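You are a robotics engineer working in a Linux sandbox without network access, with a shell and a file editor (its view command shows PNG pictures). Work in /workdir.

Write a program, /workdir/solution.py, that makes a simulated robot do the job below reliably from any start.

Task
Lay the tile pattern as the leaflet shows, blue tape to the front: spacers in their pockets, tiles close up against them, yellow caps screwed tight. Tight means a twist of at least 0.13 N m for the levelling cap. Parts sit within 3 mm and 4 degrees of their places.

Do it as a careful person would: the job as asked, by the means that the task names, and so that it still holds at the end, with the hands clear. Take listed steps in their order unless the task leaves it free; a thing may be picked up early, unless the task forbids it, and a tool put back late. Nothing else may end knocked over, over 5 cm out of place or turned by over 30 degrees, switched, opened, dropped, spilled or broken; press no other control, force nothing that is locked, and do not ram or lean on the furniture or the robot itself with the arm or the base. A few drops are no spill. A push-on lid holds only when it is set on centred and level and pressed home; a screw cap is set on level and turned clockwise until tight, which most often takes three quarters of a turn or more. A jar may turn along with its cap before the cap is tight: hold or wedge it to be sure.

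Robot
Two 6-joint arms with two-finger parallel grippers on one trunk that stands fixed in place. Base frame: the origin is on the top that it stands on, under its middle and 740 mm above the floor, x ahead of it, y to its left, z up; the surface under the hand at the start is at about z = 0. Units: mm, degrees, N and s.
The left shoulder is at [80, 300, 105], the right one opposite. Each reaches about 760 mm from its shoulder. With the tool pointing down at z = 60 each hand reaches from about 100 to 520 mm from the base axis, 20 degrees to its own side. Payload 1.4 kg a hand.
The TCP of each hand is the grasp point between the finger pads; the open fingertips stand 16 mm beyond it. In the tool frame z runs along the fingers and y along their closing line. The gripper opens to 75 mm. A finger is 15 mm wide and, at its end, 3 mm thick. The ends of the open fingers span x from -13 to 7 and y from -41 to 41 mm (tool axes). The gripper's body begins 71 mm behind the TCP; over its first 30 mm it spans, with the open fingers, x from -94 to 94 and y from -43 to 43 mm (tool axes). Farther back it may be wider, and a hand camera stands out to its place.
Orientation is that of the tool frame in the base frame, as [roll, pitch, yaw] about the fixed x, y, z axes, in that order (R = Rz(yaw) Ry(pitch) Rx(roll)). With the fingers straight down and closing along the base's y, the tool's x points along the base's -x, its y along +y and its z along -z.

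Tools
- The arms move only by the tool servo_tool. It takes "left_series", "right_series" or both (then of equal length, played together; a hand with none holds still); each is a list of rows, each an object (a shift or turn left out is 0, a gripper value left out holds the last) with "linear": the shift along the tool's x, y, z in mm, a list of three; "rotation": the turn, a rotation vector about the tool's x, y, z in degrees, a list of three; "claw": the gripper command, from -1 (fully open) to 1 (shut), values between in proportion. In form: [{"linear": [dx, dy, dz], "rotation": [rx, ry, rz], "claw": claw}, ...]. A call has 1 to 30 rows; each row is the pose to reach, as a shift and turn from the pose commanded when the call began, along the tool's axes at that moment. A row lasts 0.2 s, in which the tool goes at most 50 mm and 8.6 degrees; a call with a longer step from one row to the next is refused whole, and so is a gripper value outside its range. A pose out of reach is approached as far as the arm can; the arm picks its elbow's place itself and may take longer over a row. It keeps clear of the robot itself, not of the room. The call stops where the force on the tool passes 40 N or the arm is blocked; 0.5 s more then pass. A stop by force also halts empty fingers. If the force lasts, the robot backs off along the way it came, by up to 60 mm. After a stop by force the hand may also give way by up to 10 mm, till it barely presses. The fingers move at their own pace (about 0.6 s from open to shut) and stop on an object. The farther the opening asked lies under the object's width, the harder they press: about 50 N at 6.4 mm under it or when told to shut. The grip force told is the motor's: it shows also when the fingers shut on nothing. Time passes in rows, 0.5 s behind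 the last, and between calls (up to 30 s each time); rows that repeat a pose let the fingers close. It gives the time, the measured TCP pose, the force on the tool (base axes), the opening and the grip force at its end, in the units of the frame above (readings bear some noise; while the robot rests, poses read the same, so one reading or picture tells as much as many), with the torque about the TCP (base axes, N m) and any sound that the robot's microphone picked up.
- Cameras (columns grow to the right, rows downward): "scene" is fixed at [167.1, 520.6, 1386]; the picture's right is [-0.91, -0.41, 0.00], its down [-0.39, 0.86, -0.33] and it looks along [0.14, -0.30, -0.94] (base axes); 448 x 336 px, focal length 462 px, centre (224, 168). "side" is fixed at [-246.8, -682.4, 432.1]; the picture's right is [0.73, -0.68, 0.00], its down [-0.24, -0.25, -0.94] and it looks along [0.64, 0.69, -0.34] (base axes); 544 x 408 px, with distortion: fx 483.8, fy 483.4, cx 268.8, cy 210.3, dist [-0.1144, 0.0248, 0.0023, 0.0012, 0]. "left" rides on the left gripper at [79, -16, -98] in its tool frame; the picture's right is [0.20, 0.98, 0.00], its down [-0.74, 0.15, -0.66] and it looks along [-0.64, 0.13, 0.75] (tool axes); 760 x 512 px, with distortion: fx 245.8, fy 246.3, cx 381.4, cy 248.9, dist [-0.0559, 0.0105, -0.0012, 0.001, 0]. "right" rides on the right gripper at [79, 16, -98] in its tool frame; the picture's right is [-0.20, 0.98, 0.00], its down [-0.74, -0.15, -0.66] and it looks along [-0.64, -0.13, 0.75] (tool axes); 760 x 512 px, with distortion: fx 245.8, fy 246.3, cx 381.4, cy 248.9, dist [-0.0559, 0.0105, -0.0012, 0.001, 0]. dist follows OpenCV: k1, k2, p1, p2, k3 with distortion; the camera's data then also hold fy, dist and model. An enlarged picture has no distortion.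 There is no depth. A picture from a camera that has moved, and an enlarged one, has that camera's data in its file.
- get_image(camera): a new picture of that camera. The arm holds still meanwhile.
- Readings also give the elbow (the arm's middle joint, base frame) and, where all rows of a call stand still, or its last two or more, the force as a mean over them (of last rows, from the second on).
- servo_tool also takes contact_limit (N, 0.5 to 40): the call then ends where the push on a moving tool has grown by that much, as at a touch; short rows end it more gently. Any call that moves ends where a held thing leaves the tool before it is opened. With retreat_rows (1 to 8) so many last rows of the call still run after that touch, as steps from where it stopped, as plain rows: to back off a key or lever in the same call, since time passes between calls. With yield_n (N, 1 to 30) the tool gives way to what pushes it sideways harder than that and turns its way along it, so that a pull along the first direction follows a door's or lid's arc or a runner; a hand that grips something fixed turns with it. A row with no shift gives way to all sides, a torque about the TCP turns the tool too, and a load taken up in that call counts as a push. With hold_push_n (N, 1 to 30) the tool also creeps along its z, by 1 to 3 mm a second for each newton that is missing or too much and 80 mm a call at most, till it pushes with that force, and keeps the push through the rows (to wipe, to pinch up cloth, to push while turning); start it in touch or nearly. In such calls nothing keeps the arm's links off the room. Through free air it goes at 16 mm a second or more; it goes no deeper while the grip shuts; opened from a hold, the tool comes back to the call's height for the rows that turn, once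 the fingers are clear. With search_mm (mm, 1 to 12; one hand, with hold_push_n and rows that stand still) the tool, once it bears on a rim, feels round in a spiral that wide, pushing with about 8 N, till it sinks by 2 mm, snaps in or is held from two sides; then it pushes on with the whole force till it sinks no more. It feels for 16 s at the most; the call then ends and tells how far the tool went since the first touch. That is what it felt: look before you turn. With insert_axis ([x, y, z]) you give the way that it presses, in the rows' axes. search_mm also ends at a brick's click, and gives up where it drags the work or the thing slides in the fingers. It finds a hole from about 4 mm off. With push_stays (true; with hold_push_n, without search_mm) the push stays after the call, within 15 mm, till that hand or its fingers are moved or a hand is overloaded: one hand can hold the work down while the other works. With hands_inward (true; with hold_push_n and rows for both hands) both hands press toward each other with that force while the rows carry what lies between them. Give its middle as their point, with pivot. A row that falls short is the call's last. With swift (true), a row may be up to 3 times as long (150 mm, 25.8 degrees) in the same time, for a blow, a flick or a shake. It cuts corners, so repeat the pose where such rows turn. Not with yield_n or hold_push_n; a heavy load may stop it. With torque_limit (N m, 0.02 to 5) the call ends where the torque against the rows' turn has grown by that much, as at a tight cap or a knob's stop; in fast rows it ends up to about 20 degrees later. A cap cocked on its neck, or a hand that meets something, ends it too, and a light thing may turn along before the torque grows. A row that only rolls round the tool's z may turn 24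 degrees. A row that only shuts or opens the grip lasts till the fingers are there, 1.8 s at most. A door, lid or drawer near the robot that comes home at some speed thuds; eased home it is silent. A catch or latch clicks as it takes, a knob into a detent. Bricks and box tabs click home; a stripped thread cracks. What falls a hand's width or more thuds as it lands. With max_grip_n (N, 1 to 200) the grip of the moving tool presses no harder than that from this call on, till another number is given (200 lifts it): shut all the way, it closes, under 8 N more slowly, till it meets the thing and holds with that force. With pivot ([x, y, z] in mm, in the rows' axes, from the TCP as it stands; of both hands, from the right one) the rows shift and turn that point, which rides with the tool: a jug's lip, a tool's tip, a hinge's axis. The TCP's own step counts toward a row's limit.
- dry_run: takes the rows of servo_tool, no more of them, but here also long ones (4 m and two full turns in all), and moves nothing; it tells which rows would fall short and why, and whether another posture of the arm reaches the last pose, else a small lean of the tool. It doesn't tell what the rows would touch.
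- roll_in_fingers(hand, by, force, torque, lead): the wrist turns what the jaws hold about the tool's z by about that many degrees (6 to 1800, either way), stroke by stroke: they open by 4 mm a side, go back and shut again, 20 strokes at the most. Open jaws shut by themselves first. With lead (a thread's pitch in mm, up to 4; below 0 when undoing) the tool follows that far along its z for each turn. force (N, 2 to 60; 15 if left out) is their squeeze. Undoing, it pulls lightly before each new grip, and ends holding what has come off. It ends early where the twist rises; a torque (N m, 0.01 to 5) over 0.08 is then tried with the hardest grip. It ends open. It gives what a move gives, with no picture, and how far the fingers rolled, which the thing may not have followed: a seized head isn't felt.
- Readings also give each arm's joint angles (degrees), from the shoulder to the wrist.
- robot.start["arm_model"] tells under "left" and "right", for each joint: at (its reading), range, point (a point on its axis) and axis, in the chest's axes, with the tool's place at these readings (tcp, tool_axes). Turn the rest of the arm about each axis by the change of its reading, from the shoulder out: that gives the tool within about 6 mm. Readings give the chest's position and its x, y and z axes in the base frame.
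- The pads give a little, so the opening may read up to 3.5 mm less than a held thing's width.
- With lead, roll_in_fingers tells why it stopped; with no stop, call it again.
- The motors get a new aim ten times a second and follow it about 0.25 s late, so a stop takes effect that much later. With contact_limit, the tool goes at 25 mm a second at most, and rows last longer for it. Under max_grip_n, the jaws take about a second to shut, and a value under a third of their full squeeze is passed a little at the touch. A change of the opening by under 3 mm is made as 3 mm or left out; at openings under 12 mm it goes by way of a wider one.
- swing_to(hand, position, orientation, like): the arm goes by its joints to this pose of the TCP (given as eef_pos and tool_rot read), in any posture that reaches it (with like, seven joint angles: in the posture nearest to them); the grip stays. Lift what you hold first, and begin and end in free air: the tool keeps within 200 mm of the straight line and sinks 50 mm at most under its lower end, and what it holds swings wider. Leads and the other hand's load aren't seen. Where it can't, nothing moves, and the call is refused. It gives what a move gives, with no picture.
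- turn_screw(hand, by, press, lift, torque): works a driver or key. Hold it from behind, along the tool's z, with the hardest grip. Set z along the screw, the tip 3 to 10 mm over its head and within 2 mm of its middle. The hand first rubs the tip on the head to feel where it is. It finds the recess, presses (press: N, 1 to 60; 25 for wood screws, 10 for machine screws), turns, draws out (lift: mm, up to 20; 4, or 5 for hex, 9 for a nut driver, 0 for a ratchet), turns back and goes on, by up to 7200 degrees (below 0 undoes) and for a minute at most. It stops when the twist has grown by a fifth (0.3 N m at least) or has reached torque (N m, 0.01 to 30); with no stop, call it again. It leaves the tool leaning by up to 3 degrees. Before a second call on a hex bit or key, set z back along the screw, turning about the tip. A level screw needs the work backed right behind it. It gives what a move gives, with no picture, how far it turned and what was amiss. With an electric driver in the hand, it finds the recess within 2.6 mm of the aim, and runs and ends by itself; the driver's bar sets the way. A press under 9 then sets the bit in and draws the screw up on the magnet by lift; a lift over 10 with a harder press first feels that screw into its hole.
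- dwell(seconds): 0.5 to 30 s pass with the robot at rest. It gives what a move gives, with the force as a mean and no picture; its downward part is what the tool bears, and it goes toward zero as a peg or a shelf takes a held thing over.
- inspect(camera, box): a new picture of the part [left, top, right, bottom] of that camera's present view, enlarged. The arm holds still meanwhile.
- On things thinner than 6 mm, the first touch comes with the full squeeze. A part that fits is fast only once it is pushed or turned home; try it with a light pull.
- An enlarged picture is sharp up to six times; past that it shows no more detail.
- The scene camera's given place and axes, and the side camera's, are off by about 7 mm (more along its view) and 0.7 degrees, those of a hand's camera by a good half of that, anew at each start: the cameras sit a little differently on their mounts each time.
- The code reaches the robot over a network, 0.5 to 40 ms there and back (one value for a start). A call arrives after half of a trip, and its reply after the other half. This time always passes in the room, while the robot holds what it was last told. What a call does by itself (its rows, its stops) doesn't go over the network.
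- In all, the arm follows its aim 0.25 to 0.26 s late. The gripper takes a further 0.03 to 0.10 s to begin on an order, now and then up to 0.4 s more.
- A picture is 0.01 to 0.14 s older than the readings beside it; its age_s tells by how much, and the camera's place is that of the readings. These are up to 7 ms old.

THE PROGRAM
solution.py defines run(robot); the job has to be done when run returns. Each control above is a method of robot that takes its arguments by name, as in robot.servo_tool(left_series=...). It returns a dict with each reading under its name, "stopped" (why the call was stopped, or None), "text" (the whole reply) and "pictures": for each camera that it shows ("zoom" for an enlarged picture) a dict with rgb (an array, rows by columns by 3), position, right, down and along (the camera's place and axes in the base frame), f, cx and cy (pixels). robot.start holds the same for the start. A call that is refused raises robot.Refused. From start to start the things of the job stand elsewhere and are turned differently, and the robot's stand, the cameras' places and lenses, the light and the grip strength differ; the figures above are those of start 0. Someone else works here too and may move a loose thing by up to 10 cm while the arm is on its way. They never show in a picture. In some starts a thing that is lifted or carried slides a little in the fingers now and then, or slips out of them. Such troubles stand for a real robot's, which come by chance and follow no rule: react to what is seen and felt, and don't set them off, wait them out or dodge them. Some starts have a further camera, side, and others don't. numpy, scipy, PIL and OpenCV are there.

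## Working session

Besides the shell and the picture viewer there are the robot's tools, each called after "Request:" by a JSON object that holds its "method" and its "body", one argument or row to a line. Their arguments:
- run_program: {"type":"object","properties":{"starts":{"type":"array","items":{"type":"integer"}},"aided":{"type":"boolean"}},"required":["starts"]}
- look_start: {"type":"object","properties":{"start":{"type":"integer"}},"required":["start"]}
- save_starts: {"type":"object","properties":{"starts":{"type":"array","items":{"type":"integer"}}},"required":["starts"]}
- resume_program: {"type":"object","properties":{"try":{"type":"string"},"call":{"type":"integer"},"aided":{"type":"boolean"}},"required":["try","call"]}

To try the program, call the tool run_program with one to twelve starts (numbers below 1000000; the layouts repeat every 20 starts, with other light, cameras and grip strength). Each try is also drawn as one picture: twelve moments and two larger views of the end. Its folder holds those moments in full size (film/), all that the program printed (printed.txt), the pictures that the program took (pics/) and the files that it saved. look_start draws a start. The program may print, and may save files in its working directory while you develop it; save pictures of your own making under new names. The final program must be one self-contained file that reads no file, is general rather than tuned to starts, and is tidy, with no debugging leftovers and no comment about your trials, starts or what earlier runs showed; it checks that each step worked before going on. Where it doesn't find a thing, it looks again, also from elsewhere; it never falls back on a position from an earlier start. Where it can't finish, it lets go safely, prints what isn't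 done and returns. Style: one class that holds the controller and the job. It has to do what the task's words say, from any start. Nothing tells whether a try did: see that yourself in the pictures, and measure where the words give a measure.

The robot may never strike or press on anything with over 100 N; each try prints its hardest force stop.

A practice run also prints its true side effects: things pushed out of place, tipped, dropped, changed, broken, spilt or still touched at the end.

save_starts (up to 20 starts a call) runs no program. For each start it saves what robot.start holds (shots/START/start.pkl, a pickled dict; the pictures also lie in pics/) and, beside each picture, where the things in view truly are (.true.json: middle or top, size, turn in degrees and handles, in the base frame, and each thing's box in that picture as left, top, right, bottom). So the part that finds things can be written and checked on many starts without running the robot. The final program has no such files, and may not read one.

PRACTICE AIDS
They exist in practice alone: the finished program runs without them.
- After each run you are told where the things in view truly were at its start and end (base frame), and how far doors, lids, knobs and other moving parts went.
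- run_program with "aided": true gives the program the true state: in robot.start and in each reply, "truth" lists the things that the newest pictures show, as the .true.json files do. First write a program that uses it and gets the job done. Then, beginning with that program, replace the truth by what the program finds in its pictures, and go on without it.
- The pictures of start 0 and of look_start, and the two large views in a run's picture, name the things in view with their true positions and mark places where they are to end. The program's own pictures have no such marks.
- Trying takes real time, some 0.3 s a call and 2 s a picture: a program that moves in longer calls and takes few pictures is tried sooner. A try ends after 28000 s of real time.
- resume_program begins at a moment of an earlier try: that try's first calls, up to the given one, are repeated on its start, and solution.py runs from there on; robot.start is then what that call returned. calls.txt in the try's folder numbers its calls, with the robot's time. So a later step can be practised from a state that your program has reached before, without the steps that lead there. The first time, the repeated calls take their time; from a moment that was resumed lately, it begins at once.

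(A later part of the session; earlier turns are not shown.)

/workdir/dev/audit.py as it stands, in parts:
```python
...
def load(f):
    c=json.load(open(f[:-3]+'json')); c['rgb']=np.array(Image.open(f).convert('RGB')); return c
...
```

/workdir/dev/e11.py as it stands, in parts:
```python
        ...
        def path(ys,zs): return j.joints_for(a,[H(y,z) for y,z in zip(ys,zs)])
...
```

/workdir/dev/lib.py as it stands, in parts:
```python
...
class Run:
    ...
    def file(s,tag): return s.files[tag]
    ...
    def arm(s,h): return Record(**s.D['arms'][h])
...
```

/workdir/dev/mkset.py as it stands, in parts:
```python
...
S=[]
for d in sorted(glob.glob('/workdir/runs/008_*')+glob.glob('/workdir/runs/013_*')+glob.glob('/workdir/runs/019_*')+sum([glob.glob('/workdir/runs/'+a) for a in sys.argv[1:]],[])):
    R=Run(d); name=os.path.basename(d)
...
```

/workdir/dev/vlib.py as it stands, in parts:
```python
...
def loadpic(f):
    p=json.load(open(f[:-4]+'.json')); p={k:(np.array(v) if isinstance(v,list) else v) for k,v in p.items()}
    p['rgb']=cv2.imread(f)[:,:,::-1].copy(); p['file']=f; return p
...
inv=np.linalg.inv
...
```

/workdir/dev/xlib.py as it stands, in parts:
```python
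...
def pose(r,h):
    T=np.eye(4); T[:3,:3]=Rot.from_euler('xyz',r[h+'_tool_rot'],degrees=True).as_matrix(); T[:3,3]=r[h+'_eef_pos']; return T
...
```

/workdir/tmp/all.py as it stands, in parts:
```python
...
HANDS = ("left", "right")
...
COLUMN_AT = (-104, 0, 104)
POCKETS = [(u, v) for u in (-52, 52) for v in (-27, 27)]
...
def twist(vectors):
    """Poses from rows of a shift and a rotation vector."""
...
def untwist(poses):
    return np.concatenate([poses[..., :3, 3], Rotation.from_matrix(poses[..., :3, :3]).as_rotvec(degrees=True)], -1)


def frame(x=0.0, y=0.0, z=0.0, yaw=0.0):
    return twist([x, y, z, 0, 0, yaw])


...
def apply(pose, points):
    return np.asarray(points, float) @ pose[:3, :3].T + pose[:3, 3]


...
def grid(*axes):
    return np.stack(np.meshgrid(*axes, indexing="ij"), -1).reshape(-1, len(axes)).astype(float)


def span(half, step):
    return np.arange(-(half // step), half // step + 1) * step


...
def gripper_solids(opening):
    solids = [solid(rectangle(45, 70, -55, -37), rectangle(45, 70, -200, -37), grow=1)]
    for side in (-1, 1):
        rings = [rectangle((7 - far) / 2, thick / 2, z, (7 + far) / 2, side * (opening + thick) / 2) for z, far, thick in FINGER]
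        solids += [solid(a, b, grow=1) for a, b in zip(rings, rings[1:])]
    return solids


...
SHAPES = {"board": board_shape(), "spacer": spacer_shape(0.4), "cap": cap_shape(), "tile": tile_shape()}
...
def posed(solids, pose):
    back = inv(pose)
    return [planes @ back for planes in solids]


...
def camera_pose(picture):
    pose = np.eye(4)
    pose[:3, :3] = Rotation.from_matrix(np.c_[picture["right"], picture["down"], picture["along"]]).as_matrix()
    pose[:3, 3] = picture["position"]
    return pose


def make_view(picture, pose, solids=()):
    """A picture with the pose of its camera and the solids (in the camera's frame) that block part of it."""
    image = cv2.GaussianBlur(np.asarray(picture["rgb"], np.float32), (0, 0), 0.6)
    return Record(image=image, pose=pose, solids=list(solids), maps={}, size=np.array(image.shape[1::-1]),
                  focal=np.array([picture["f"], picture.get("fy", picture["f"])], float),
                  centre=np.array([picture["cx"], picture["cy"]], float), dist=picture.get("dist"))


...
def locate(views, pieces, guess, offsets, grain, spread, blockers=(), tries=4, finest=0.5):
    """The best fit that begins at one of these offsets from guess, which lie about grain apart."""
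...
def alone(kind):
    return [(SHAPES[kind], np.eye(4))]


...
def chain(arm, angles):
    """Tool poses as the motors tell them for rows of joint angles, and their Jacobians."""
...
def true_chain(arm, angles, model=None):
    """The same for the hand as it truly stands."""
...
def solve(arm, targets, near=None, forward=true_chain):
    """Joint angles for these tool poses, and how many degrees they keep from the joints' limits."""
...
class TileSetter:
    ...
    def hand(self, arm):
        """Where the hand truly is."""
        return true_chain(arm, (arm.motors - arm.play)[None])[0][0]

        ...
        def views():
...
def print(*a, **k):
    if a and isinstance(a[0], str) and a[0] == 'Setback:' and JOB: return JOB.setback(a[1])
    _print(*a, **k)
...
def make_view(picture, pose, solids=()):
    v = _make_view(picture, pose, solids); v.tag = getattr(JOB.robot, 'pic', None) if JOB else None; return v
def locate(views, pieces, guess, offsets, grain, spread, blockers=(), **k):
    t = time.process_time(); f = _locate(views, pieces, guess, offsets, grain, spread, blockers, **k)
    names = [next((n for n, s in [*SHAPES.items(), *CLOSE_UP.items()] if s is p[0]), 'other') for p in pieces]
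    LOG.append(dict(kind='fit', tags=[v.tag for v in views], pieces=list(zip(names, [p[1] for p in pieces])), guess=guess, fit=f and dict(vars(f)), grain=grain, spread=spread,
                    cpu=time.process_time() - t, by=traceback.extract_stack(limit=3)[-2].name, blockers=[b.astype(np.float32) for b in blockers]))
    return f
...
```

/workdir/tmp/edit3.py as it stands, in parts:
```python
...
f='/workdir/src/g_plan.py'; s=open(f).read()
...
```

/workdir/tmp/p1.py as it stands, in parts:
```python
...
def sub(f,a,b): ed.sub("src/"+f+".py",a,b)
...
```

```bash
cd /workdir && export OMP_NUM_THREADS=1 OPENBLAS_NUM_THREADS=1; cat > tmp/drift.py <<'P'
import sys; sys.path.insert(0,'/workdir/dev')
from lib import *
np.set_printoptions(precision=1,suppress=True,linewidth=200,sign=' ')
start=pickle.load(open('shots/2/start.pkl','rb'))
for run in sys.argv[2:]:
    r=Run('runs/'+run); calls=[e for e in r.log if e['kind']=='call']; out=[]
    for tag,e in r.views.items():
        if tag[1]=='zoom' or tag not in r.files: continue
        h=e['arm']['name']; arm=r.arm(h); c=json.load(open(r.file(tag)[:-3]+'json'))
        out.append((tag,h,e['arm']['motors'],inv(chain(arm,e['arm']['motors'][None])[0][0])@camera_pose(c),c['age_s']))
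    for h in HANDS:
        mine=[o for o in out if o[1]==h]
        if not mine: continue
        ref=twist(np.median([untwist(inv(mine[0][3])@o[3]) for o in mine],0)); ref=mine[0][3]@ref
        d=np.array([untwist(o[3]@inv(ref)) for o in mine]); n=norm(d[:,:3],axis=1)
        print(run,h,len(mine),'moved between reading and picture: median %.2f p90 %.2f max %.2f'%(np.median(n),np.percentile(n,90),n.max()))
        for o,x in zip(mine,d):
            if norm(x[:3])>float(sys.argv[1]): print('   ',o[0],o[2],x,'age',o[4])
P
python3 tmp/drift.py 1.0 044_start802 035_start602 035_start618 035_start402 035_start609; python3 tmp/held.py 044_start802 394 404
```

```text
044_start802 left 24 moved between reading and picture: median 0.78 p90 1.08 max 1.51
    (281, 'left') [  14.6   37.8   67.5   79.    89.   105.7] [-0.6 -0.9 -0.   0.1 -0.1  0. ] age 0.033
    (289, 'left') [  14.8   37.5   68.    78.8   89.3  105.7] [-0.1 -1.2 -0.3  0.1 -0.  -0. ] age 0.042
    (298, 'left') [  16.7   38.2   66.6   79.4   89.4  107.3] [-0.3 -1.  -0.2  0.1  0.  -0. ] age 0.039
    (388, 'left') [ 30.8  52.3  46.8  75.   71.8 -57.1] [ 0.5  0.5  0.7  0.1  0.1  0. ] age 0.038
    (390, 'left') [ 31.6  48.8  53.9  71.   72.1 -56.2] [ 0.1  1.  -0.2 -0.1 -0.   0. ] age 0.022
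    (403, 'left') [ 32.3  58.   31.1  85.6  72.2 -55.1] [-0.7  1.2 -0.7 -0.2 -0.1  0.1] age 0.031
044_start802 right 15 moved between reading and picture: median 0.23 p90 0.49 max 0.67
035_start602 left 38 moved between reading and picture: median 0.42 p90 0.98 max 1.44
    (18, 'left') [ 39.5   6.5  97.4  86.3  99.   96.2] [-1.3  0.4  0.6 -0.   0.1  0. ] age 0.033
    (55, 'left') [-25.   23.6  70.5  80.   88.9  -1.9] [-1.   0.6  0.   0.1  0.   0.1] age 0.024
    (217, 'left') [  14.7   37.9   67.6   78.6   89.   105.4] [-1.  -0.1  0.1  0.1  0.  -0.1] age 0.022
    (229, 'left') [  14.4   37.2   68.6   78.4   89.   105. ] [-1.1  0.1  0.5  0.   0.   0. ] age 0.048
035_start602 right 37 moved between reading and picture: median 0.63 p90 0.99 max 1.26
    (91, 'right') [  33.9   40.8   57.    86.7   90.1  103.7] [-0.8  0.4 -0.8 -0.1 -0.  -0. ] age 0.015
    (122, 'right') [48.2 58.  29.1 76.  90.7 -1.4] [ 0.9 -0.5  0.4  0.   0.2  0. ] age 0.045
    (134, 'right') [47.7 53.8 31.6 77.8 90.5 -2.6] [ 1.2 -0.2  0.2 -0.   0.2 -0. ] age 0.017
    (257, 'right') [  27.1   37.1   67.7   78.2   90.2  111.8] [-0.7  0.6 -0.4 -0.1 -0.  -0.1] age 0.023
035_start618 left 51 moved between reading and picture: median 0.75 p90 1.05 max 1.46
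    (10, 'left') [ 40.3  24.9  78.6  71.6  90.6 -22.6] [ 0.6 -0.8  0.2  0.   0.   0.1] age 0.054
    (12, 'left') [  36.9   19.1   82.8   86.1   79.  -107.5] [-1.1 -0.8  0.4 -0.  -0.  -0. ] age 0.039
    (14, 'left') [ 34.6  28.7  74.   72.1  68.4 -62.8] [-0.6 -1.2  0.4  0.   0.  -0. ] age 0.033
    (59, 'left') [-33.   16.6  81.   81.8  92.   -5.2] [ 0.2  1.2 -0.1 -0.  -0.   0. ] age 0.042
    (226, 'left') [-43.6   6.6  93.   79.8  92.5  -5.4] [ 0.5  1.1  0.2 -0.   0.1 -0. ] age 0.04
    (242, 'left') [ 25.9  23.1  71.1  84.2  91.4  91.5] [-0.2  1.2  0.2 -0.   0.  -0. ] age 0.045
    (266, 'left') [  35.8   41.1   43.4   78.6  105.4   39.5] [-0.1  0.9 -0.5  0.1  0.  -0. ] age 0.024
    (386, 'left') [ 29.5  33.3  72.9  71.9  91.5 -63.1] [-0.1 -1.   0.3  0.1 -0.   0. ] age 0.043
035_start618 right 31 moved between reading and picture: median 0.52 p90 0.87 max 1.13
    (25, 'right') [ 43.   12.1  84.4  86.7  74.2 -54.3] [ 0.6 -0.8 -0.2  0.   0.   0. ] age 0.037
    (32, 'right') [ 42.8  31.8  72.5  62.9  74.8 -57.9] [ 0.9 -0.6 -0.4 -0.  -0.   0.1] age 0.047
035_start402 left 38 moved between reading and picture: median 0.49 p90 1.33 max 1.67
    (16, 'left') [ 36.   26.9  76.2  72.   86.5  42.4] [ 0.1 -1.1  0.2 -0.  -0.1  0. ] age 0.038
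    (18, 'left') [ 39.4   8.8  95.5  86.   98.8  95.9] [ 0.2 -1.2 -0.3  0.  -0.1 -0. ] age 0.041
    (51, 'left') [-0.9 32.3 59.  78.2 88.  -2.4] [-0.1 -1.2  0.4 -0.   0.  -0. ] age 0.052
    (55, 'left') [-23.6  21.8  74.3  77.6  88.   -2.5] [-0.1 -1.6 -0.1  0.  -0.1 -0. ] age 0.054
    (57, 'left') [-31.1   8.   91.6  79.8  88.7  -2.4] [-0.3 -1.1 -0.3 -0.  -0.1  0. ] age 0.053
    (59, 'left') [ -1.6  -1.1 101.3  78.8  88.8  -3.1] [-0.5 -0.9 -0.2 -0.  -0.1  0. ] age 0.039
    (160, 'left') [ 24.4  36.   71.3  77.4  88.8  69. ] [ 0.2 -1.3 -0.3  0.1 -0.1 -0. ] age 0.042
    (166, 'left') [ 24.2  36.   65.2  83.4  88.1  68.6] [ 0.3 -1.  -0.4  0.  -0.1 -0. ] age 0.037
    (236, 'left') [  14.8   37.7   66.5   79.2   89.9  104.5] [ 1.2 -1.2  0.   0.1 -0.1 -0. ] age 0.021
    (242, 'left') [  14.6   37.7   67.9   78.5   88.6  104.7] [ 0.7 -1.2 -0.5  0.1 -0.1 -0. ] age 0.023
    (250, 'left') [  14.    36.4   70.    77.5   88.7  104.2] [ 0.4 -1.2  0.1  0.  -0.2 -0. ] age 0.034
035_start402 right 36 moved between reading and picture: median 0.67 p90 0.97 max 1.21
    (133, 'right') [48.3 58.2 28.2 77.  91.2 -1.8] [ 1.2  0.2  0.1 -0.   0.2 -0. ] age 0.042
    (259, 'right') [  26.9   39.8   60.6   84.9   89.5  111.1] [-0.2 -1.1  0.3  0.   0.1  0. ] age 0.039
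    (279, 'right') [  24.5   48.1   50.1   86.9   89.3  109.5] [ 0.2 -1.   0.2  0.   0.1 -0. ] age 0.046
035_start609 left 38 moved between reading and picture: median 0.48 p90 0.82 max 1.49
    (20, 'left') [ 55.8  24.6  73.1  86.2  98.   97.6] [ 0.6 -1.  -0.5 -0.1 -0.2  0. ] age 0.08
    (268, 'left') [ 50.8  56.9  28.1  82.1  83.5 -37. ] [-0.9  0.7 -1.  -0.1 -0.1 -0. ] age 0.095
035_start609 right 41 moved between reading and picture: median 0.71 p90 0.96 max 1.18
    (228, 'right') [ 30.3  20.6  88.7  69.9  89.8 -56. ] [-1.1  0.3 -0.2  0.1 -0.2 -0. ] age 0.068
    (237, 'right') [ 30.1  20.6  91.9  66.3  90.  -56.8] [-1.1  0.3 -0.3  0.  -0.1 -0. ] age 0.089
    (241, 'right') [  14.5   18.9   94.3   64.6   91.2  108.8] [ 0.5 -1.1 -0.   0.1  0.1  0. ] age 0.076
394 push 2 goal [ 32.6  57.   32.1  84.2  72.  -55.1] lag [-0.1 -1.1  1.7 -1.2 -0.3  0.2] sag [-0.   0.7 -0.8  0.5  0.1 -0.1] drive [ 1  1 -1  1  1  1] F [ 1.6 -0.6  0.5] cmd-read [-0.5  1.2 -3.7] 
395 push 7 goal [ 32.5  54.3  43.3  75.7  72.  -55.1] lag [ 0.  -0.3  1.1 -0.6 -0.1  0. ] sag [-0.   0.7 -0.8  0.5  0.1 -0.1] drive [-1 -1  1 -1 -1 -1] F [-4.6  3.  -0.7] cmd-read [-1.7 -0.6 -0.9] 
396 push 5 goal [ 32.5  54.3  43.3  75.7  72.  -55.1] lag [ 0.2 -0.7  1.  -0.7  0.1  0.2] sag [-0.1  0.5 -0.2  0.2  0.  -0.1] drive [-1 -1  1 -1 -1 -1] F [-0.2 -0.3 -0.3] cmd-read [ 0.4 -0.3  1.3] 
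397 push 5 goal [ 32.5  54.3  43.3  75.7  72.  -55.1] lag [ 0.2 -0.3  0.2 -0.1  0.2  0.2] sag [-0.   0.1  0.3 -0.1  0.   0. ] drive [-1 -1  1 -1 -1 -1] F [ 0.9 -0.2 -1.2] cmd-read [ 0.7 -0.3  2.3] 
398 push 5 goal [ 32.5  54.3  43.3  75.7  72.  -55.1] lag [ 0.1  0.2 -0.6  0.6  0.2 -0.1] sag [ 0.  -0.1  0.4 -0.2  0.1  0.1] drive [-1 -1  1 -1 -1 -1] F [ 4.1 -1.8  1.1] cmd-read [ 0.3 -0.5  3.3] 
400 push 6 goal [ 33.2  51.   49.4  72.7  72.1 -54.5] lag [-0.1  0.1 -0.3  0.3 -0.5 -0.1] sag [ 0.  -0.   0.1  0.1  0.2  0. ] drive [ 1 -1  1 -1  1  1] F [ 2.   0.5 -0.5] cmd-read [ 2.3  2.1  2.2] 
402 push 4 goal [ 32.6  57.   32.1  84.2  72.  -55.1] lag [ 0.3 -1.1  1.  -1.4 -0.2  0. ] sag [ 0.  -0.   0.1  0.1  0.2  0. ] drive [-1  1 -1  1 -1 -1] F [ 3.5 -2.   1.3] cmd-read [ 2.3 -1.   0.7] 
```

```bash
cd /workdir && export OMP_NUM_THREADS=1 OPENBLAS_NUM_THREADS=1; cat > tmp/refit.py <<'P'
import sys; sys.path.insert(0,'/workdir/dev')
from lib import *
np.set_printoptions(precision=1,suppress=True,linewidth=200,sign=' ')
r=Run('runs/044_start802'); start=pickle.load(open('shots/2/start.pkl','rb'))
arm=r.arm('right'); B0=[e for t,e in r.views.items() if t==(329,'right')][0]['board']
e=[e for t,e in r.views.items() if t==(329,'right')][0]; c=json.load(open(r.file((329,'right'))[:-3]+'json'))
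mount=inv(chain(arm,e['arm']['motors'][None])[0][0])@camera_pose(c)
def fit(f,opening):
    c=json.load(open(f[:-3]+'json')); hand=camera_pose(c)@inv(mount); q=solve(arm,hand[None],None,chain)[0]
    H=true_chain(arm,q)[0][0]; v=make_view(loadpic(f),H@arm.camera,posed(gripper_solids(opening),inv(arm.camera)))
    pieces=alone('board')+[(SHAPES['tile'],frame(u,0)) for u in COLUMN_AT]+[(SHAPES['spacer'],frame(u,w,-4)) for u,w in POCKETS]
    offsets=grid(span(24,4),span(24,4),span(12,4),[0],[0],span(4,2))
    b=locate([v],pieces,B0,offsets,4,[24,24,12,2,2,6],posed(SHAPES['tile'].solids,B0@frame(104,57)),tries=4,finest=0.7)
    n=int(os.path.basename(f).split('_')[0]); z=glob.glob(os.path.dirname(f)+'/%03d_zoom.png'%(n+1))
    t=''
    if z:
        vz=make_view(loadpic(z[0]),v.pose,v.solids); g=b.pose@frame(104,57)
        p=locate([vz],alone('tile'),g,grid(span(6,1.5),span(6,1.5),[0],[0],[0],span(4,2)),1.5,[6,6,.3,.15,.15,4],tries=3); t=untwist(inv(b.pose)@p.pose)[[0,1,5]]
    print(f[5:8],os.path.basename(f),q[0],'q %.2f'%b.quality,'board',b.offset,'tips',apply(inv(b.pose)@H,[0,0,16]),'tile',t)
for n in (325,334,351,375,385,394,403,413,422): fit(f'runs/042_start802/pics/{n}_right.png',56 if n==325 else 0)
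for n in (318,329,337,345,353): fit(r.file((n,'right')),56 if n==318 else 0)
P
python3 tmp/refit.py
```

```text
042 325_right.png [  26.6   38.7   63.5   82.1   89.9  111.6] q 0.66 board [ 0.8  0.8  0.2 -0.  -0.1 -0.3] tips [ 102.9   61.8   37. ] tile [104.   62.   -0.3]
042 334_right.png [  24.7   48.5   48.2   86.7   89.8  109.5] q 0.71 board [ 0.6  1.3  0.  -0.1 -0.2 -0.3] tips [ 101.4   98.4   30.5] tile [ 104.    60.2    0.2]
042 351_right.png [  24.5   47.7   48.9   86.8   89.8  109.1] q 0.69 board [ 0.5  0.9 -0.1 -0.1 -0.2 -0.3] tips [ 104.1   97.5   33.8] tile [ 104.    60.2    0.2]
042 375_right.png [  24.6   48.7   47.8   87.4   90.   109.1] q 0.70 board [ 0.5  1.3 -0.3 -0.1 -0.2 -0.3] tips [ 103.6   97.7   31.2] tile [ 104.1   59.1    0.3]
042 385_right.png [  24.4   47.7   49.1   86.6   89.9  108.9] q 0.70 board [ 0.7  1.  -0.3 -0.1 -0.2 -0.3] tips [ 104.8   97.6   33.3] tile [ 104.1   59.1    0.3]
042 394_right.png [  24.3   47.7   49.5   86.6   89.9  109. ] q 0.70 board [ 0.9  1.3 -0.6 -0.1 -0.2 -0.3] tips [ 105.8   96.4   31.9] tile [ 104.1   58.4    0.3]
042 403_right.png [  24.4   48.5   47.7   87.4   90.   109. ] q 0.69 board [ 0.9  1.4 -0.3 -0.1 -0.2 -0.3] tips [ 104.3   98.4   32.6] tile [ 104.    58.1    0.4]
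042 413_right.png [  24.3   47.6   51.6   85.9   90.   109. ] q 0.66 board [ 0.7  1.1 -0.1 -0.1 -0.2 -0.3] tips [ 109.    92.3   22.4] tile [103.8  55.1  -0.4]
042 422_right.png [  26.2   48.4   49.7   87.    90.   111.1] q 0.66 board [ 0.4  1.1 -0.  -0.1 -0.2 -0.3] tips [ 93.8  87.8  24.1] tile [103.9  54.   -0. ]
044 360_right.png [  26.8   37.7   67.3   78.8   89.9  111.2] q 0.49 board [ 0.3  0.9  1.4  0.2  0.2 -0. ] tips [ 102.9   59.4   27.3] tile [ 104.7   58.9    0.1]
044 372_right.png [  24.5   47.9   51.    86.3   90.   108.6] q 0.51 board [ 0.8  0.7  0.5  0.   0.1  0. ] tips [ 107.7   91.4   22.6] tile [104.   56.1  -0.3]
044 380_right.png [  25.2   47.8   51.    86.6   90.   109.7] q 0.53 board [ 0.5  0.7  0.3  0.2  0.1  0. ] tips [ 103.    88.    23.3] tile [104.   56.   -0.4]
044 388_right.png [  25.3   47.8   50.6   86.4   89.7  109.8] q 0.52 board [ 0.6  0.6  0.5  0.1  0.1  0.1] tips [ 100.6   89.2   25.1] tile [104.1  55.   -0.2]
044 396_right.png [  24.8   46.7   52.8   85.6   89.8  109. ] q 0.52 board [ 0.4  0.3  0.5  0.3 -0.  -0. ] tips [ 106.2   87.9   22.9] tile [103.8  54.4  -0. ]
```

```bash
cd /workdir && export OMP_NUM_THREADS=1 OPENBLAS_NUM_THREADS=1; cat > tmp/sags.py <<'P'
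import sys; sys.path.insert(0,'/workdir/dev')
from lib import *
import re,collections
np.set_printoptions(precision=1,suppress=True,linewidth=220,sign=' ')
allmax=[]; texts=collections.Counter()
for f in sorted(glob.glob('runs/0[1-4]*/log.pkl')):
    if f<'runs/019': continue
    try: D=pickle.load(open(f,'rb'))
    except Exception as e: continue
    F=[e for e in D['log'] if e['kind']=='follow']
    if not F: continue
    m=np.array([np.abs(e['after']['sag']).max() for e in F]); allmax+=list(m)
    reb=[]; last={}
    for e in F:
        h=e['before']['name']
        if h in last:
            d=untwist(inv(last[h]['after']['command'])@e['before']['command'])
            if norm(d)>0.01: reb.append('%d%s:%.0fmm/%.1f'%(last[h]['n'],h[0],norm(d[:3]),norm(d[3:])))
        last[h]=e
    oor=[e['n'] for e in D['log'] if e['kind']=='call' and 'reach' in e['r']['text']]
    for e in D['log']:
        if e['kind']=='call':
            for l in e['r']['text'].split('\n'):
                if not re.match(r'(t|left_|right_|chest|left joints|right joints)',l): texts[re.sub(r'[-\d.]+','#',l)[:170]]+=1
    print(f[5:-8],len(F),'sag max %.1f'%m.max(),'sat',int((m>1.99).sum()),'>1.2:',int((m>1.2).sum()),'rebase',' '.join(reb[:7]),'oor',oor[:6])
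print(np.percentile(allmax,[50,90,95,99]))
for t,n in texts.most_common(12): print(n,t)
P
python3 tmp/sags.py
```

```text
019_start100 388 sag max 1.8 sat 0 >1.2: 12 rebase 499l:5mm/0.5 571r:5mm/0.8 648r:3mm/0.6 oor []
019_start101 351 sag max 1.0 sat 0 >1.2: 0 rebase  oor []
019_start103 422 sag max 1.1 sat 0 >1.2: 0 rebase 754r:6mm/0.5 764r:11mm/0.3 oor []
019_start109 370 sag max 0.7 sat 0 >1.2: 0 rebase  oor []
019_start111 330 sag max 0.6 sat 0 >1.2: 0 rebase  oor []
020_start202 224 sag max 0.9 sat 0 >1.2: 0 rebase  oor []
020_start204 369 sag max 1.1 sat 0 >1.2: 0 rebase  oor []
020_start206 437 sag max 1.2 sat 0 >1.2: 0 rebase  oor []
020_start208 385 sag max 1.0 sat 0 >1.2: 0 rebase  oor []
020_start212 400 sag max 1.7 sat 0 >1.2: 18 rebase 547r:5mm/0.5 oor []
020_start216 408 sag max 1.0 sat 0 >1.2: 0 rebase 626r:9mm/0.5 oor []
021_start2 82 sag max 0.5 sat 0 >1.2: 0 rebase 63r:88mm/8.1 72r:87mm/7.0 81r:78mm/3.9 89r:79mm/5.0 97r:83mm/5.2 105r:79mm/7.4 113r:74mm/2.8 oor []
021_start5 84 sag max 0.7 sat 0 >1.2: 0 rebase 67r:80mm/5.0 75r:80mm/5.6 85r:72mm/5.9 93r:78mm/7.9 101r:83mm/7.8 109r:77mm/5.3 117r:75mm/4.5 oor []
021_start7 82 sag max 1.1 sat 0 >1.2: 0 rebase 65r:88mm/7.7 74r:82mm/9.8 82r:74mm/8.0 90r:79mm/2.7 98r:82mm/7.5 106r:82mm/7.3 114r:78mm/2.5 oor []
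022_start305 392 sag max 0.7 sat 0 >1.2: 0 rebase  oor []
022_start307 356 sag max 0.6 sat 0 >1.2: 0 rebase  oor []
022_start310 364 sag max 1.2 sat 0 >1.2: 5 rebase  oor []
022_start313 366 sag max 0.9 sat 0 >1.2: 0 rebase  oor []
022_start314 363 sag max 0.8 sat 0 >1.2: 0 rebase 606r:2mm/0.3 oor []
022_start315 405 sag max 1.3 sat 0 >1.2: 5 rebase  oor []
023_start5 7 sag max 0.4 sat 0 >1.2: 0 rebase  oor []
024_start2 7 sag max 0.3 sat 0 >1.2: 0 rebase  oor []
025_start7 7 sag max 0.7 sat 0 >1.2: 0 rebase  oor []
026_start5 18 sag max 0.8 sat 0 >1.2: 0 rebase  oor []
027_start305 396 sag max 1.0 sat 0 >1.2: 0 rebase 140l:202mm/179.3 168l:503mm/179.2 408l:305mm/127.1 528l:155mm/141.7 574r:116mm/73.9 619l:224mm/158.4 oor []
028_start305 152 sag max 1.3 sat 0 >1.2: 1 rebase 141l:204mm/179.4 167l:501mm/179.2 205l:300mm/131.5 240l:140mm/131.7 283l:154mm/76.4 oor []
029_start17 252 sag max 1.6 sat 0 >1.2: 2 rebase 67r:155mm/34.6 94r:391mm/85.0 154r:161mm/95.4 178r:301mm/85.2 255l:164mm/69.8 313l:258mm/2.9 449r:222mm/40.7 oor []
029_start18 343 sag max 1.3 sat 0 >1.2: 2 rebase 73r:91mm/17.2 115r:388mm/4.6 171l:200mm/154.6 197l:498mm/179.4 455r:118mm/3.7 498l:72mm/1.1 527r:292mm/72.8 oor []
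029_start19 187 sag max 1.6 sat 0 >1.2: 2 rebase 65r:135mm/38.8 290r:148mm/157.9 337r:173mm/45.1 361r:108mm/15.5 oor []
029_start2 305 sag max 0.8 sat 0 >1.2: 0 rebase 63r:262mm/77.2 117r:102mm/22.6 142r:365mm/83.2 419r:85mm/1.7 519r:229mm/165.7 560l:88mm/45.2 585r:334mm/72.3 oor []
029_start4 266 sag max 1.8 sat 0 >1.2: 99 rebase 129r:205mm/140.8 138l:6mm/1.4 174r:115mm/122.5 257l:171mm/59.3 333r:104mm/67.4 407r:104mm/1.5 434r:247mm/59.9 oor []
029_start8 479 sag max 2.0 sat 6 >1.2: 23 rebase 114r:105mm/0.8 154r:85mm/1.7 188l:209mm/178.9 705r:290mm/65.0 783r:88mm/57.8 809r:96mm/97.9 835r:162mm/156.1 oor []
032_start402 424 sag max 1.0 sat 0 >1.2: 0 rebase  oor []
032_start403 432 sag max 1.4 sat 0 >1.2: 1 rebase 305l:18mm/0.8 315l:13mm/0.7 oor []
032_start408 354 sag max 0.7 sat 0 >1.2: 0 rebase  oor []
032_start512 358 sag max 1.4 sat 0 >1.2: 5 rebase 283r:6mm/0.4 oor []
032_start515 385 sag max 0.8 sat 0 >1.2: 0 rebase 649r:5mm/0.4 oor []
032_start516 415 sag max 1.5 sat 0 >1.2: 15 rebase  oor []
032_start522 488 sag max 2.0 sat 14 >1.2: 50 rebase  oor []
032_start538 420 sag max 1.2 sat 0 >1.2: 1 rebase  oor []
033_start516 36 sag max 0.9 sat 0 >1.2: 0 rebase  oor []
035_start402 216 sag max 0.9 sat 0 >1.2: 0 rebase  oor []
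035_start601 232 sag max 0.8 sat 0 >1.2: 0 rebase  oor []
035_start602 223 sag max 0.9 sat 0 >1.2: 0 rebase  oor []
035_start609 205 sag max 1.0 sat 0 >1.2: 0 rebase 267l:17mm/3.1 275l:32mm/3.3 284l:13mm/2.5 290l:11mm/2.0 oor []
035_start618 180 sag max 2.0 sat 2 >1.2: 5 rebase 117r:8mm/1.3 oor []
039_start700 223 sag max 0.6 sat 0 >1.2: 0 rebase  oor []
039_start705 228 sag max 0.8 sat 0 >1.2: 0 rebase  oor []
039_start708 248 sag max 2.0 sat 2 >1.2: 3 rebase  oor []
039_start716 240 sag max 2.0 sat 4 >1.2: 40 rebase 336l:12mm/2.5 oor []
039_start739 264 sag max 2.0 sat 1 >1.2: 59 rebase 105r:3mm/0.4 oor []
040_start739 239 sag max 1.9 sat 0 >1.2: 6 rebase  oor []
041_start739 259 sag max 1.9 sat 0 >1.2: 17 rebase  oor []
043_start2 111 sag max 0.7 sat 0 >1.2: 0 rebase  oor []
043_start402 106 sag max 0.5 sat 0 >1.2: 0 rebase  oor []
043_start602 114 sag max 0.9 sat 0 >1.2: 0 rebase  oor []
043_start802 149 sag max 2.0 sat 27 >1.2: 56 rebase 20r:6mm/0.9 159r:8mm/0.8 oor []
044_start802 75 sag max 0.9 sat 0 >1.2: 0 rebase  oor []
[ 0.3  0.6  0.9  1.6]
62 stopped in row # (left hand): the torque grew by the amount asked; the commanded pose is now the measured one
42 stopped in row # (right hand): the torque grew by the amount asked; the commanded pose is now the measured one
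12 stopped in row # (left hand): the held thing left the tool; the commanded pose is now the measured one
10 stopped in row # (right hand): the held thing left the tool; the commanded pose is now the measured one
```

```bash
cd /workdir && export OMP_NUM_THREADS=1 OPENBLAS_NUM_THREADS=1; cat > tmp/ep.py <<'P'
import sys; sys.path.insert(0,'/workdir/dev')
from lib import *
def g(v,f='%5.1f'): return ''.join(f%x for x in v)
r=Run('runs/'+sys.argv[1]); calls={e['n']:e for e in r.log if e['kind']=='call'}
F=[e for e in r.log if e['kind']=='follow']
if len(sys.argv)==2:
    for h in HANDS: print(sys.argv[1],h,' '.join(str(e['n']) for e in F if e['after']['name']==h and np.abs(e['after']['sag']).max()>1.2)); 
else:
    for e in F:
        A=e['after']; h=A['name']
        if h[0]==sys.argv[2] and int(sys.argv[3])<=e['n']<=int(sys.argv[4]):
            c=calls[e['n']]; arm=r.arm(h); m=chain(arm,A['motors'][None])[0][0]; w=chain(arm,(e['goal']+A['play'])[None])[0][0]; d=(m-w)@[0,0,16,1]
            u=m[:2,3]-arm.foot[:2]; u/=norm(u)
            print('%3d %-9s%2d'%(e['n'],e['by'][:9],e['rows']),'goal',g(e['goal'][1:4],'%4.0f'),' lag',g(e['goal']+A['play']-A['motors']),' sag',g(A['sag']),' out/up',g([d[:2]@u,d[2]]),' F',g([np.array(c['r'][h+'_ft_force'])[:2]@u,c['r'][h+'_ft_force'][2]]))
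P
for r in 043_start802 039_start716 032_start522 039_start739 039_start708 032_start516; do python3 tmp/ep.py $r; done; python3 tmp/ep.py 043_start802 r 94 200
```

```text
043_start802 left 
043_start802 right 27 29 31 33 35 37 39 41 63 65 67 70 71 72 74 77 103 104 105 106 108 111 113 114 115 118 121 122 123 124 125 126 127 128 131 132 133 134 135 136 139 140 141 142 143 145 148 150 151 157 158 159 160 161 163 167
039_start716 left 369 371 372 373 375 378 381 382 383 384 385 387 390 391 392 393 396 399 402 405 408 411 412 413 414 415 418 421 424 427 430 433 436 439 442 445 448 451 454 458
039_start716 right 
032_start522 left 528 530 532 534 536 538 540 587 589 592 593 594 595 596 598 601 604 606 608 611 613 616 618 621 623 626 628 631 633 636 638 641 643 645
032_start522 right 125 126 127 128 129 130 133 134 135 136 137 138 141 143 146 244
039_start739 left 
039_start739 right 123 124 126 129 131 133 136 138 139 141 144 146 148 151 152 154 157 159 161 164 165 166 167 168 171 173 176 261 263 266 269 272 273 274 276 279 280 281 282 283 284 287 288 289 290 293 294 295 296 299 372 374 377 430 431 432 435 438 501
039_start708 left 199 200 202
039_start708 right 
032_start516 left 209 210 211 213 216 217 218 219 222 223 224 225 226 227 230
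032_start516 right 
 95 take      9 goal   27  79  79  lag  -0.3 -0.1  0.0  0.1  0.0 -0.3  sag  -0.2 -0.1  0.6 -0.3 -0.1 -1.0  out/up   0.3 -0.5  F   1.6  1.1
 97 aim       8 goal   29  86  70  lag   0.0  0.3 -0.1 -0.2  0.2 -0.1  sag  -0.3 -0.1  0.6 -0.3 -0.1 -1.1  out/up  -1.1  1.5  F  -2.2  0.5
 99 set_down 26 goal   34  73  77  lag   0.4 -0.6  1.2 -0.2  0.2  0.2  sag  -0.3 -0.1  0.6 -0.3 -0.1 -1.1  out/up   4.3  0.9  F   1.6  0.8
102 aim       5 goal   35  72  77  lag   0.3 -1.1  1.3 -0.8 -0.3  0.1  sag  -0.1 -0.4  1.1 -0.3 -0.0 -1.1  out/up   1.6 -2.0  F   1.6  2.3
103 aim       5 goal   35  72  77  lag  -0.0  0.2 -0.3  0.1 -0.0  0.4  sag  -0.0 -0.9  1.8 -0.7 -0.2 -1.0  out/up  -1.1  0.2  F  -2.0 -0.5
104 lower     5 goal   35  75  75  lag   0.1  0.6  1.1 -1.3  0.1  0.4  sag  -0.0 -0.9  1.8 -0.7 -0.2 -1.0  out/up  -0.1  8.9  F   3.5  6.7
105 lower     2 goal   35  72  77  lag   0.1  0.3 -0.0 -0.1  0.1  0.2  sag  -0.0 -0.9  1.8 -0.7 -0.2 -1.0  out/up  -0.5  2.4  F   0.1 -1.4
106 lower     5 goal   35  75  75  lag   0.1  0.2  0.8 -0.7  0.1  0.3  sag  -0.0 -0.9  1.8 -0.7 -0.2 -1.0  out/up   0.8  4.5  F   1.0  5.6
108 lift      5 goal   35  66  84  lag   0.0 -0.3  0.3 -0.2  0.1  0.4  sag  -0.0 -0.9  1.8 -0.7 -0.2 -1.0  out/up   0.2 -0.3  F  -2.0  0.0
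111 take     29 goal  -15 126  75  lag  -1.5  0.8 -1.2  0.6 -0.1 -1.4  sag  -0.0 -0.9  1.8 -0.7 -0.2 -1.0  out/up  -3.6 -2.5  F  -0.7  0.7
113 aim       8 goal  -13 133  65  lag  -0.6  0.5 -0.5  0.2  0.2 -0.6  sag  -0.6 -0.6  1.3 -0.5 -0.2 -1.6  out/up  -2.0 -0.9  F   0.6  1.2
114 aim       5 goal  -13 133  65  lag  -0.6  0.3 -0.5  0.2  0.2 -0.4  sag  -0.9 -0.4  1.0 -0.4 -0.1 -1.9  out/up  -1.8 -1.3  F   1.0  0.8
115 aim       5 goal  -13 133  65  lag  -0.1 -0.3 -0.1  0.3  0.3 -0.2  sag  -1.2 -0.3  0.8 -0.3  0.0 -2.0  out/up   0.1 -1.5  F   0.3  0.9
118 set_down 41 goal   40  64  80  lag   1.1 -0.4  1.3 -0.6 -0.1  0.9  sag  -1.2 -0.3  0.8 -0.3  0.0 -2.0  out/up   2.2  2.5  F   2.2  0.1
121 aim       6 goal   40  64  80  lag   0.7 -0.5  0.9 -0.3 -0.3  0.8  sag  -0.8 -0.4  1.3 -0.5 -0.0 -1.6  out/up   1.4  0.2  F   2.0 -0.1
122 aim       5 goal   40  64  80  lag   0.6 -0.1  1.8 -1.2  0.4  0.6  sag  -0.5 -0.7  1.8 -0.7 -0.2 -1.2  out/up   2.3  7.4  F   1.5  3.4
123 aim       5 goal   40  64  80  lag   0.2  0.3  1.1 -0.4  0.1  0.4  sag  -0.1 -0.7  2.0 -1.3  0.0 -0.9  out/up   3.1  6.9  F   2.1  2.6
124 aim       5 goal   40  64  80  lag   0.1  0.1  1.4 -0.3 -0.1 -0.1  sag  -0.0 -0.6  2.0 -1.5  0.1 -0.7  out/up   4.9  7.0  F   2.1  2.9
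125 lower     5 goal   40  66  78  lag   0.1  0.7  2.9 -2.0  0.0  0.2  sag   0.0 -0.5  2.0 -1.6  0.0 -0.8  out/up   4.9 18.0  F   1.4 11.0
126 lower     2 goal   42  61  81  lag   0.1 -0.0  1.8 -1.6  0.1  0.3  sag   0.0 -0.5  2.0 -1.6  0.0 -0.8  out/up   0.6  7.7  F  -5.7  1.7
127 lower     6 goal   40  67  77  lag   0.2  1.2  2.0 -0.7  0.2 -0.0  sag   0.0 -0.5  2.0 -1.6  0.0 -0.8  out/up   7.2 17.6  F  -0.3  8.0
128 lower     2 goal   42  62  81  lag   0.1  0.0  1.8 -1.5  0.2  0.1  sag   0.0 -0.5  2.0 -1.6  0.0 -0.8  out/up   1.0  8.2  F   2.5  5.2
131 lower     7 goal   39  67  78  lag   0.0  0.6  0.8  0.3 -0.4  0.1  sag   0.0 -0.5  2.0 -1.6  0.0 -0.8  out/up   5.2  7.4  F   1.2  3.7
132 lower     2 goal   40  62  81  lag  -0.0 -0.9  1.0 -0.4 -0.3 -0.0  sag   0.0 -0.5  2.0 -1.6  0.0 -0.8  out/up   2.0 -2.3  F  -2.7 -0.7
133 lower     6 goal   39  67  78  lag   0.1  0.4  1.1 -0.3 -0.3 -0.2  sag   0.0 -0.5  2.0 -1.6  0.0 -0.8  out/up   3.7  7.1  F  -1.4  4.3
134 lower     2 goal   40  63  81  lag   0.0 -0.4  0.2  0.2 -0.0 -0.2  sag   0.0 -0.5  2.0 -1.6  0.0 -0.8  out/up   1.5 -2.2  F  -5.1 -2.1
135 lower     5 goal   39  67  78  lag   0.3 -0.0  1.7 -0.8 -0.0 -0.0  sag   0.0 -0.5  2.0 -1.6  0.0 -0.8  out/up   4.2  7.5  F   1.9  5.9
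136 lower     2 goal   40  63  81  lag  -0.1 -0.4  0.1  0.4 -0.2 -0.1  sag   0.0 -0.5  2.0 -1.6  0.0 -0.8  out/up   2.0 -2.8  F  -5.7 -1.3
139 lower     6 goal   38  68  78  lag   0.1  0.4  1.0  0.0 -0.4  0.1  sag   0.0 -0.5  2.0 -1.6  0.0 -0.8  out/up   4.8  7.3  F   1.6  4.4
140 lower     2 goal   40  62  81  lag  -0.1 -0.4  0.2  0.2 -0.5 -0.1  sag   0.0 -0.5  2.0 -1.6  0.0 -0.8  out/up   1.6 -2.4  F  -3.0 -1.9
141 lower     6 goal   38  68  78  lag   0.0  0.5  0.8  0.3 -0.4 -0.1  sag   0.0 -0.5  2.0 -1.6  0.0 -0.8  out/up   5.5  6.8  F   1.0  4.0
142 lower     2 goal   40  62  81  lag  -0.1  0.2 -0.9  1.0 -0.4  0.0  sag   0.0 -0.5  2.0 -1.6  0.0 -0.8  out/up   0.3 -2.8  F  -2.5 -0.5
143 lower     6 goal   38  68  78  lag  -0.1  0.1  0.8 -0.1 -0.4 -0.3  sag   0.0 -0.5  2.0 -1.6  0.0 -0.8  out/up   3.5  4.0  F   3.6  5.4
145 lift      5 goal   38  58  86  lag   0.0 -0.6  0.5  0.4 -0.5 -0.1  sag   0.0 -0.5  2.0 -1.6  0.0 -0.8  out/up   3.2 -2.9  F  -0.2 -0.2
148 take     12 goal   38  60  81  lag   0.3  0.5 -1.1  0.8 -0.1  0.2  sag   0.0 -0.5  2.0 -1.6  0.0 -0.8  out/up  -0.8 -1.2  F   3.5  1.4
150 aim       8 goal   39  68  72  lag  -0.4  0.3 -0.7  0.3 -0.1 -0.6  sag   0.1 -0.3  1.6 -1.3  0.0 -0.7  out/up  -1.2 -0.6  F   1.0  0.0
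151 aim       5 goal   39  68  72  lag  -0.2  0.1 -0.2  0.3  0.2 -0.3  sag  -0.1 -0.1  1.2 -1.2 -0.0 -1.0  out/up   0.6 -0.5  F  -3.7  0.0
152 aim       5 goal   39  68  72  lag  -0.1 -0.0  0.1  0.1  0.0  0.0  sag  -0.2 -0.1  1.1 -1.0  0.1 -1.1  out/up   0.6  0.1  F   0.1  1.2
154 set_down 24 goal   46  52  70  lag   0.4 -0.4  0.9  0.7 -0.3  0.5  sag  -0.2 -0.1  1.1 -1.0  0.1 -1.1  out/up   6.0  1.3  F   2.2  0.4
157 aim       5 goal   46  51  70  lag   0.3 -1.5  1.7 -0.7 -0.4  0.6  sag  -0.0 -0.2  1.5 -0.8 -0.1 -0.9  out/up   2.2 -4.0  F  -0.2 -1.6
158 aim       5 goal   46  51  70  lag   0.3 -0.9  1.7 -0.5 -0.1  0.4  sag   0.1 -1.0  2.0 -1.1 -0.2 -0.6  out/up   3.6  0.9  F   7.1  2.0
159 aim       5 goal   46  51  70  lag   0.1 -1.0  3.1 -1.3 -0.3  0.2  sag   0.3 -1.4  2.0 -1.4 -0.3 -0.4  out/up   5.5  5.8  F   1.5  0.4
160 aim       5 goal   46  51  70  lag  -0.1  0.1 -0.4  0.3  0.1 -0.2  sag   0.3 -1.4  2.0 -1.4 -0.3 -0.4  out/up  -0.1 -1.4  F   1.8  0.6
161 lower     5 goal   46  54  67  lag   0.0  0.6 -0.2  0.0  0.2 -0.1  sag   0.2 -1.4  1.8 -1.2 -0.2 -0.5  out/up  -0.4  3.7  F   2.9  3.0
163 lift      4 goal   48  40  79  lag   0.1 -0.7  1.2 -0.6  0.1 -0.0  sag   0.2 -1.4  1.8 -1.2 -0.2 -0.5  out/up   1.3 -0.3  F  -5.6 -2.2
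167 park     18 goal    6  95  85  lag  -0.4  2.1 -2.2  0.8 -0.2 -0.5  sag   0.2 -1.4  1.8 -1.2 -0.2 -0.5  out/up  -6.6 -0.4  F   1.4 -0.8
```

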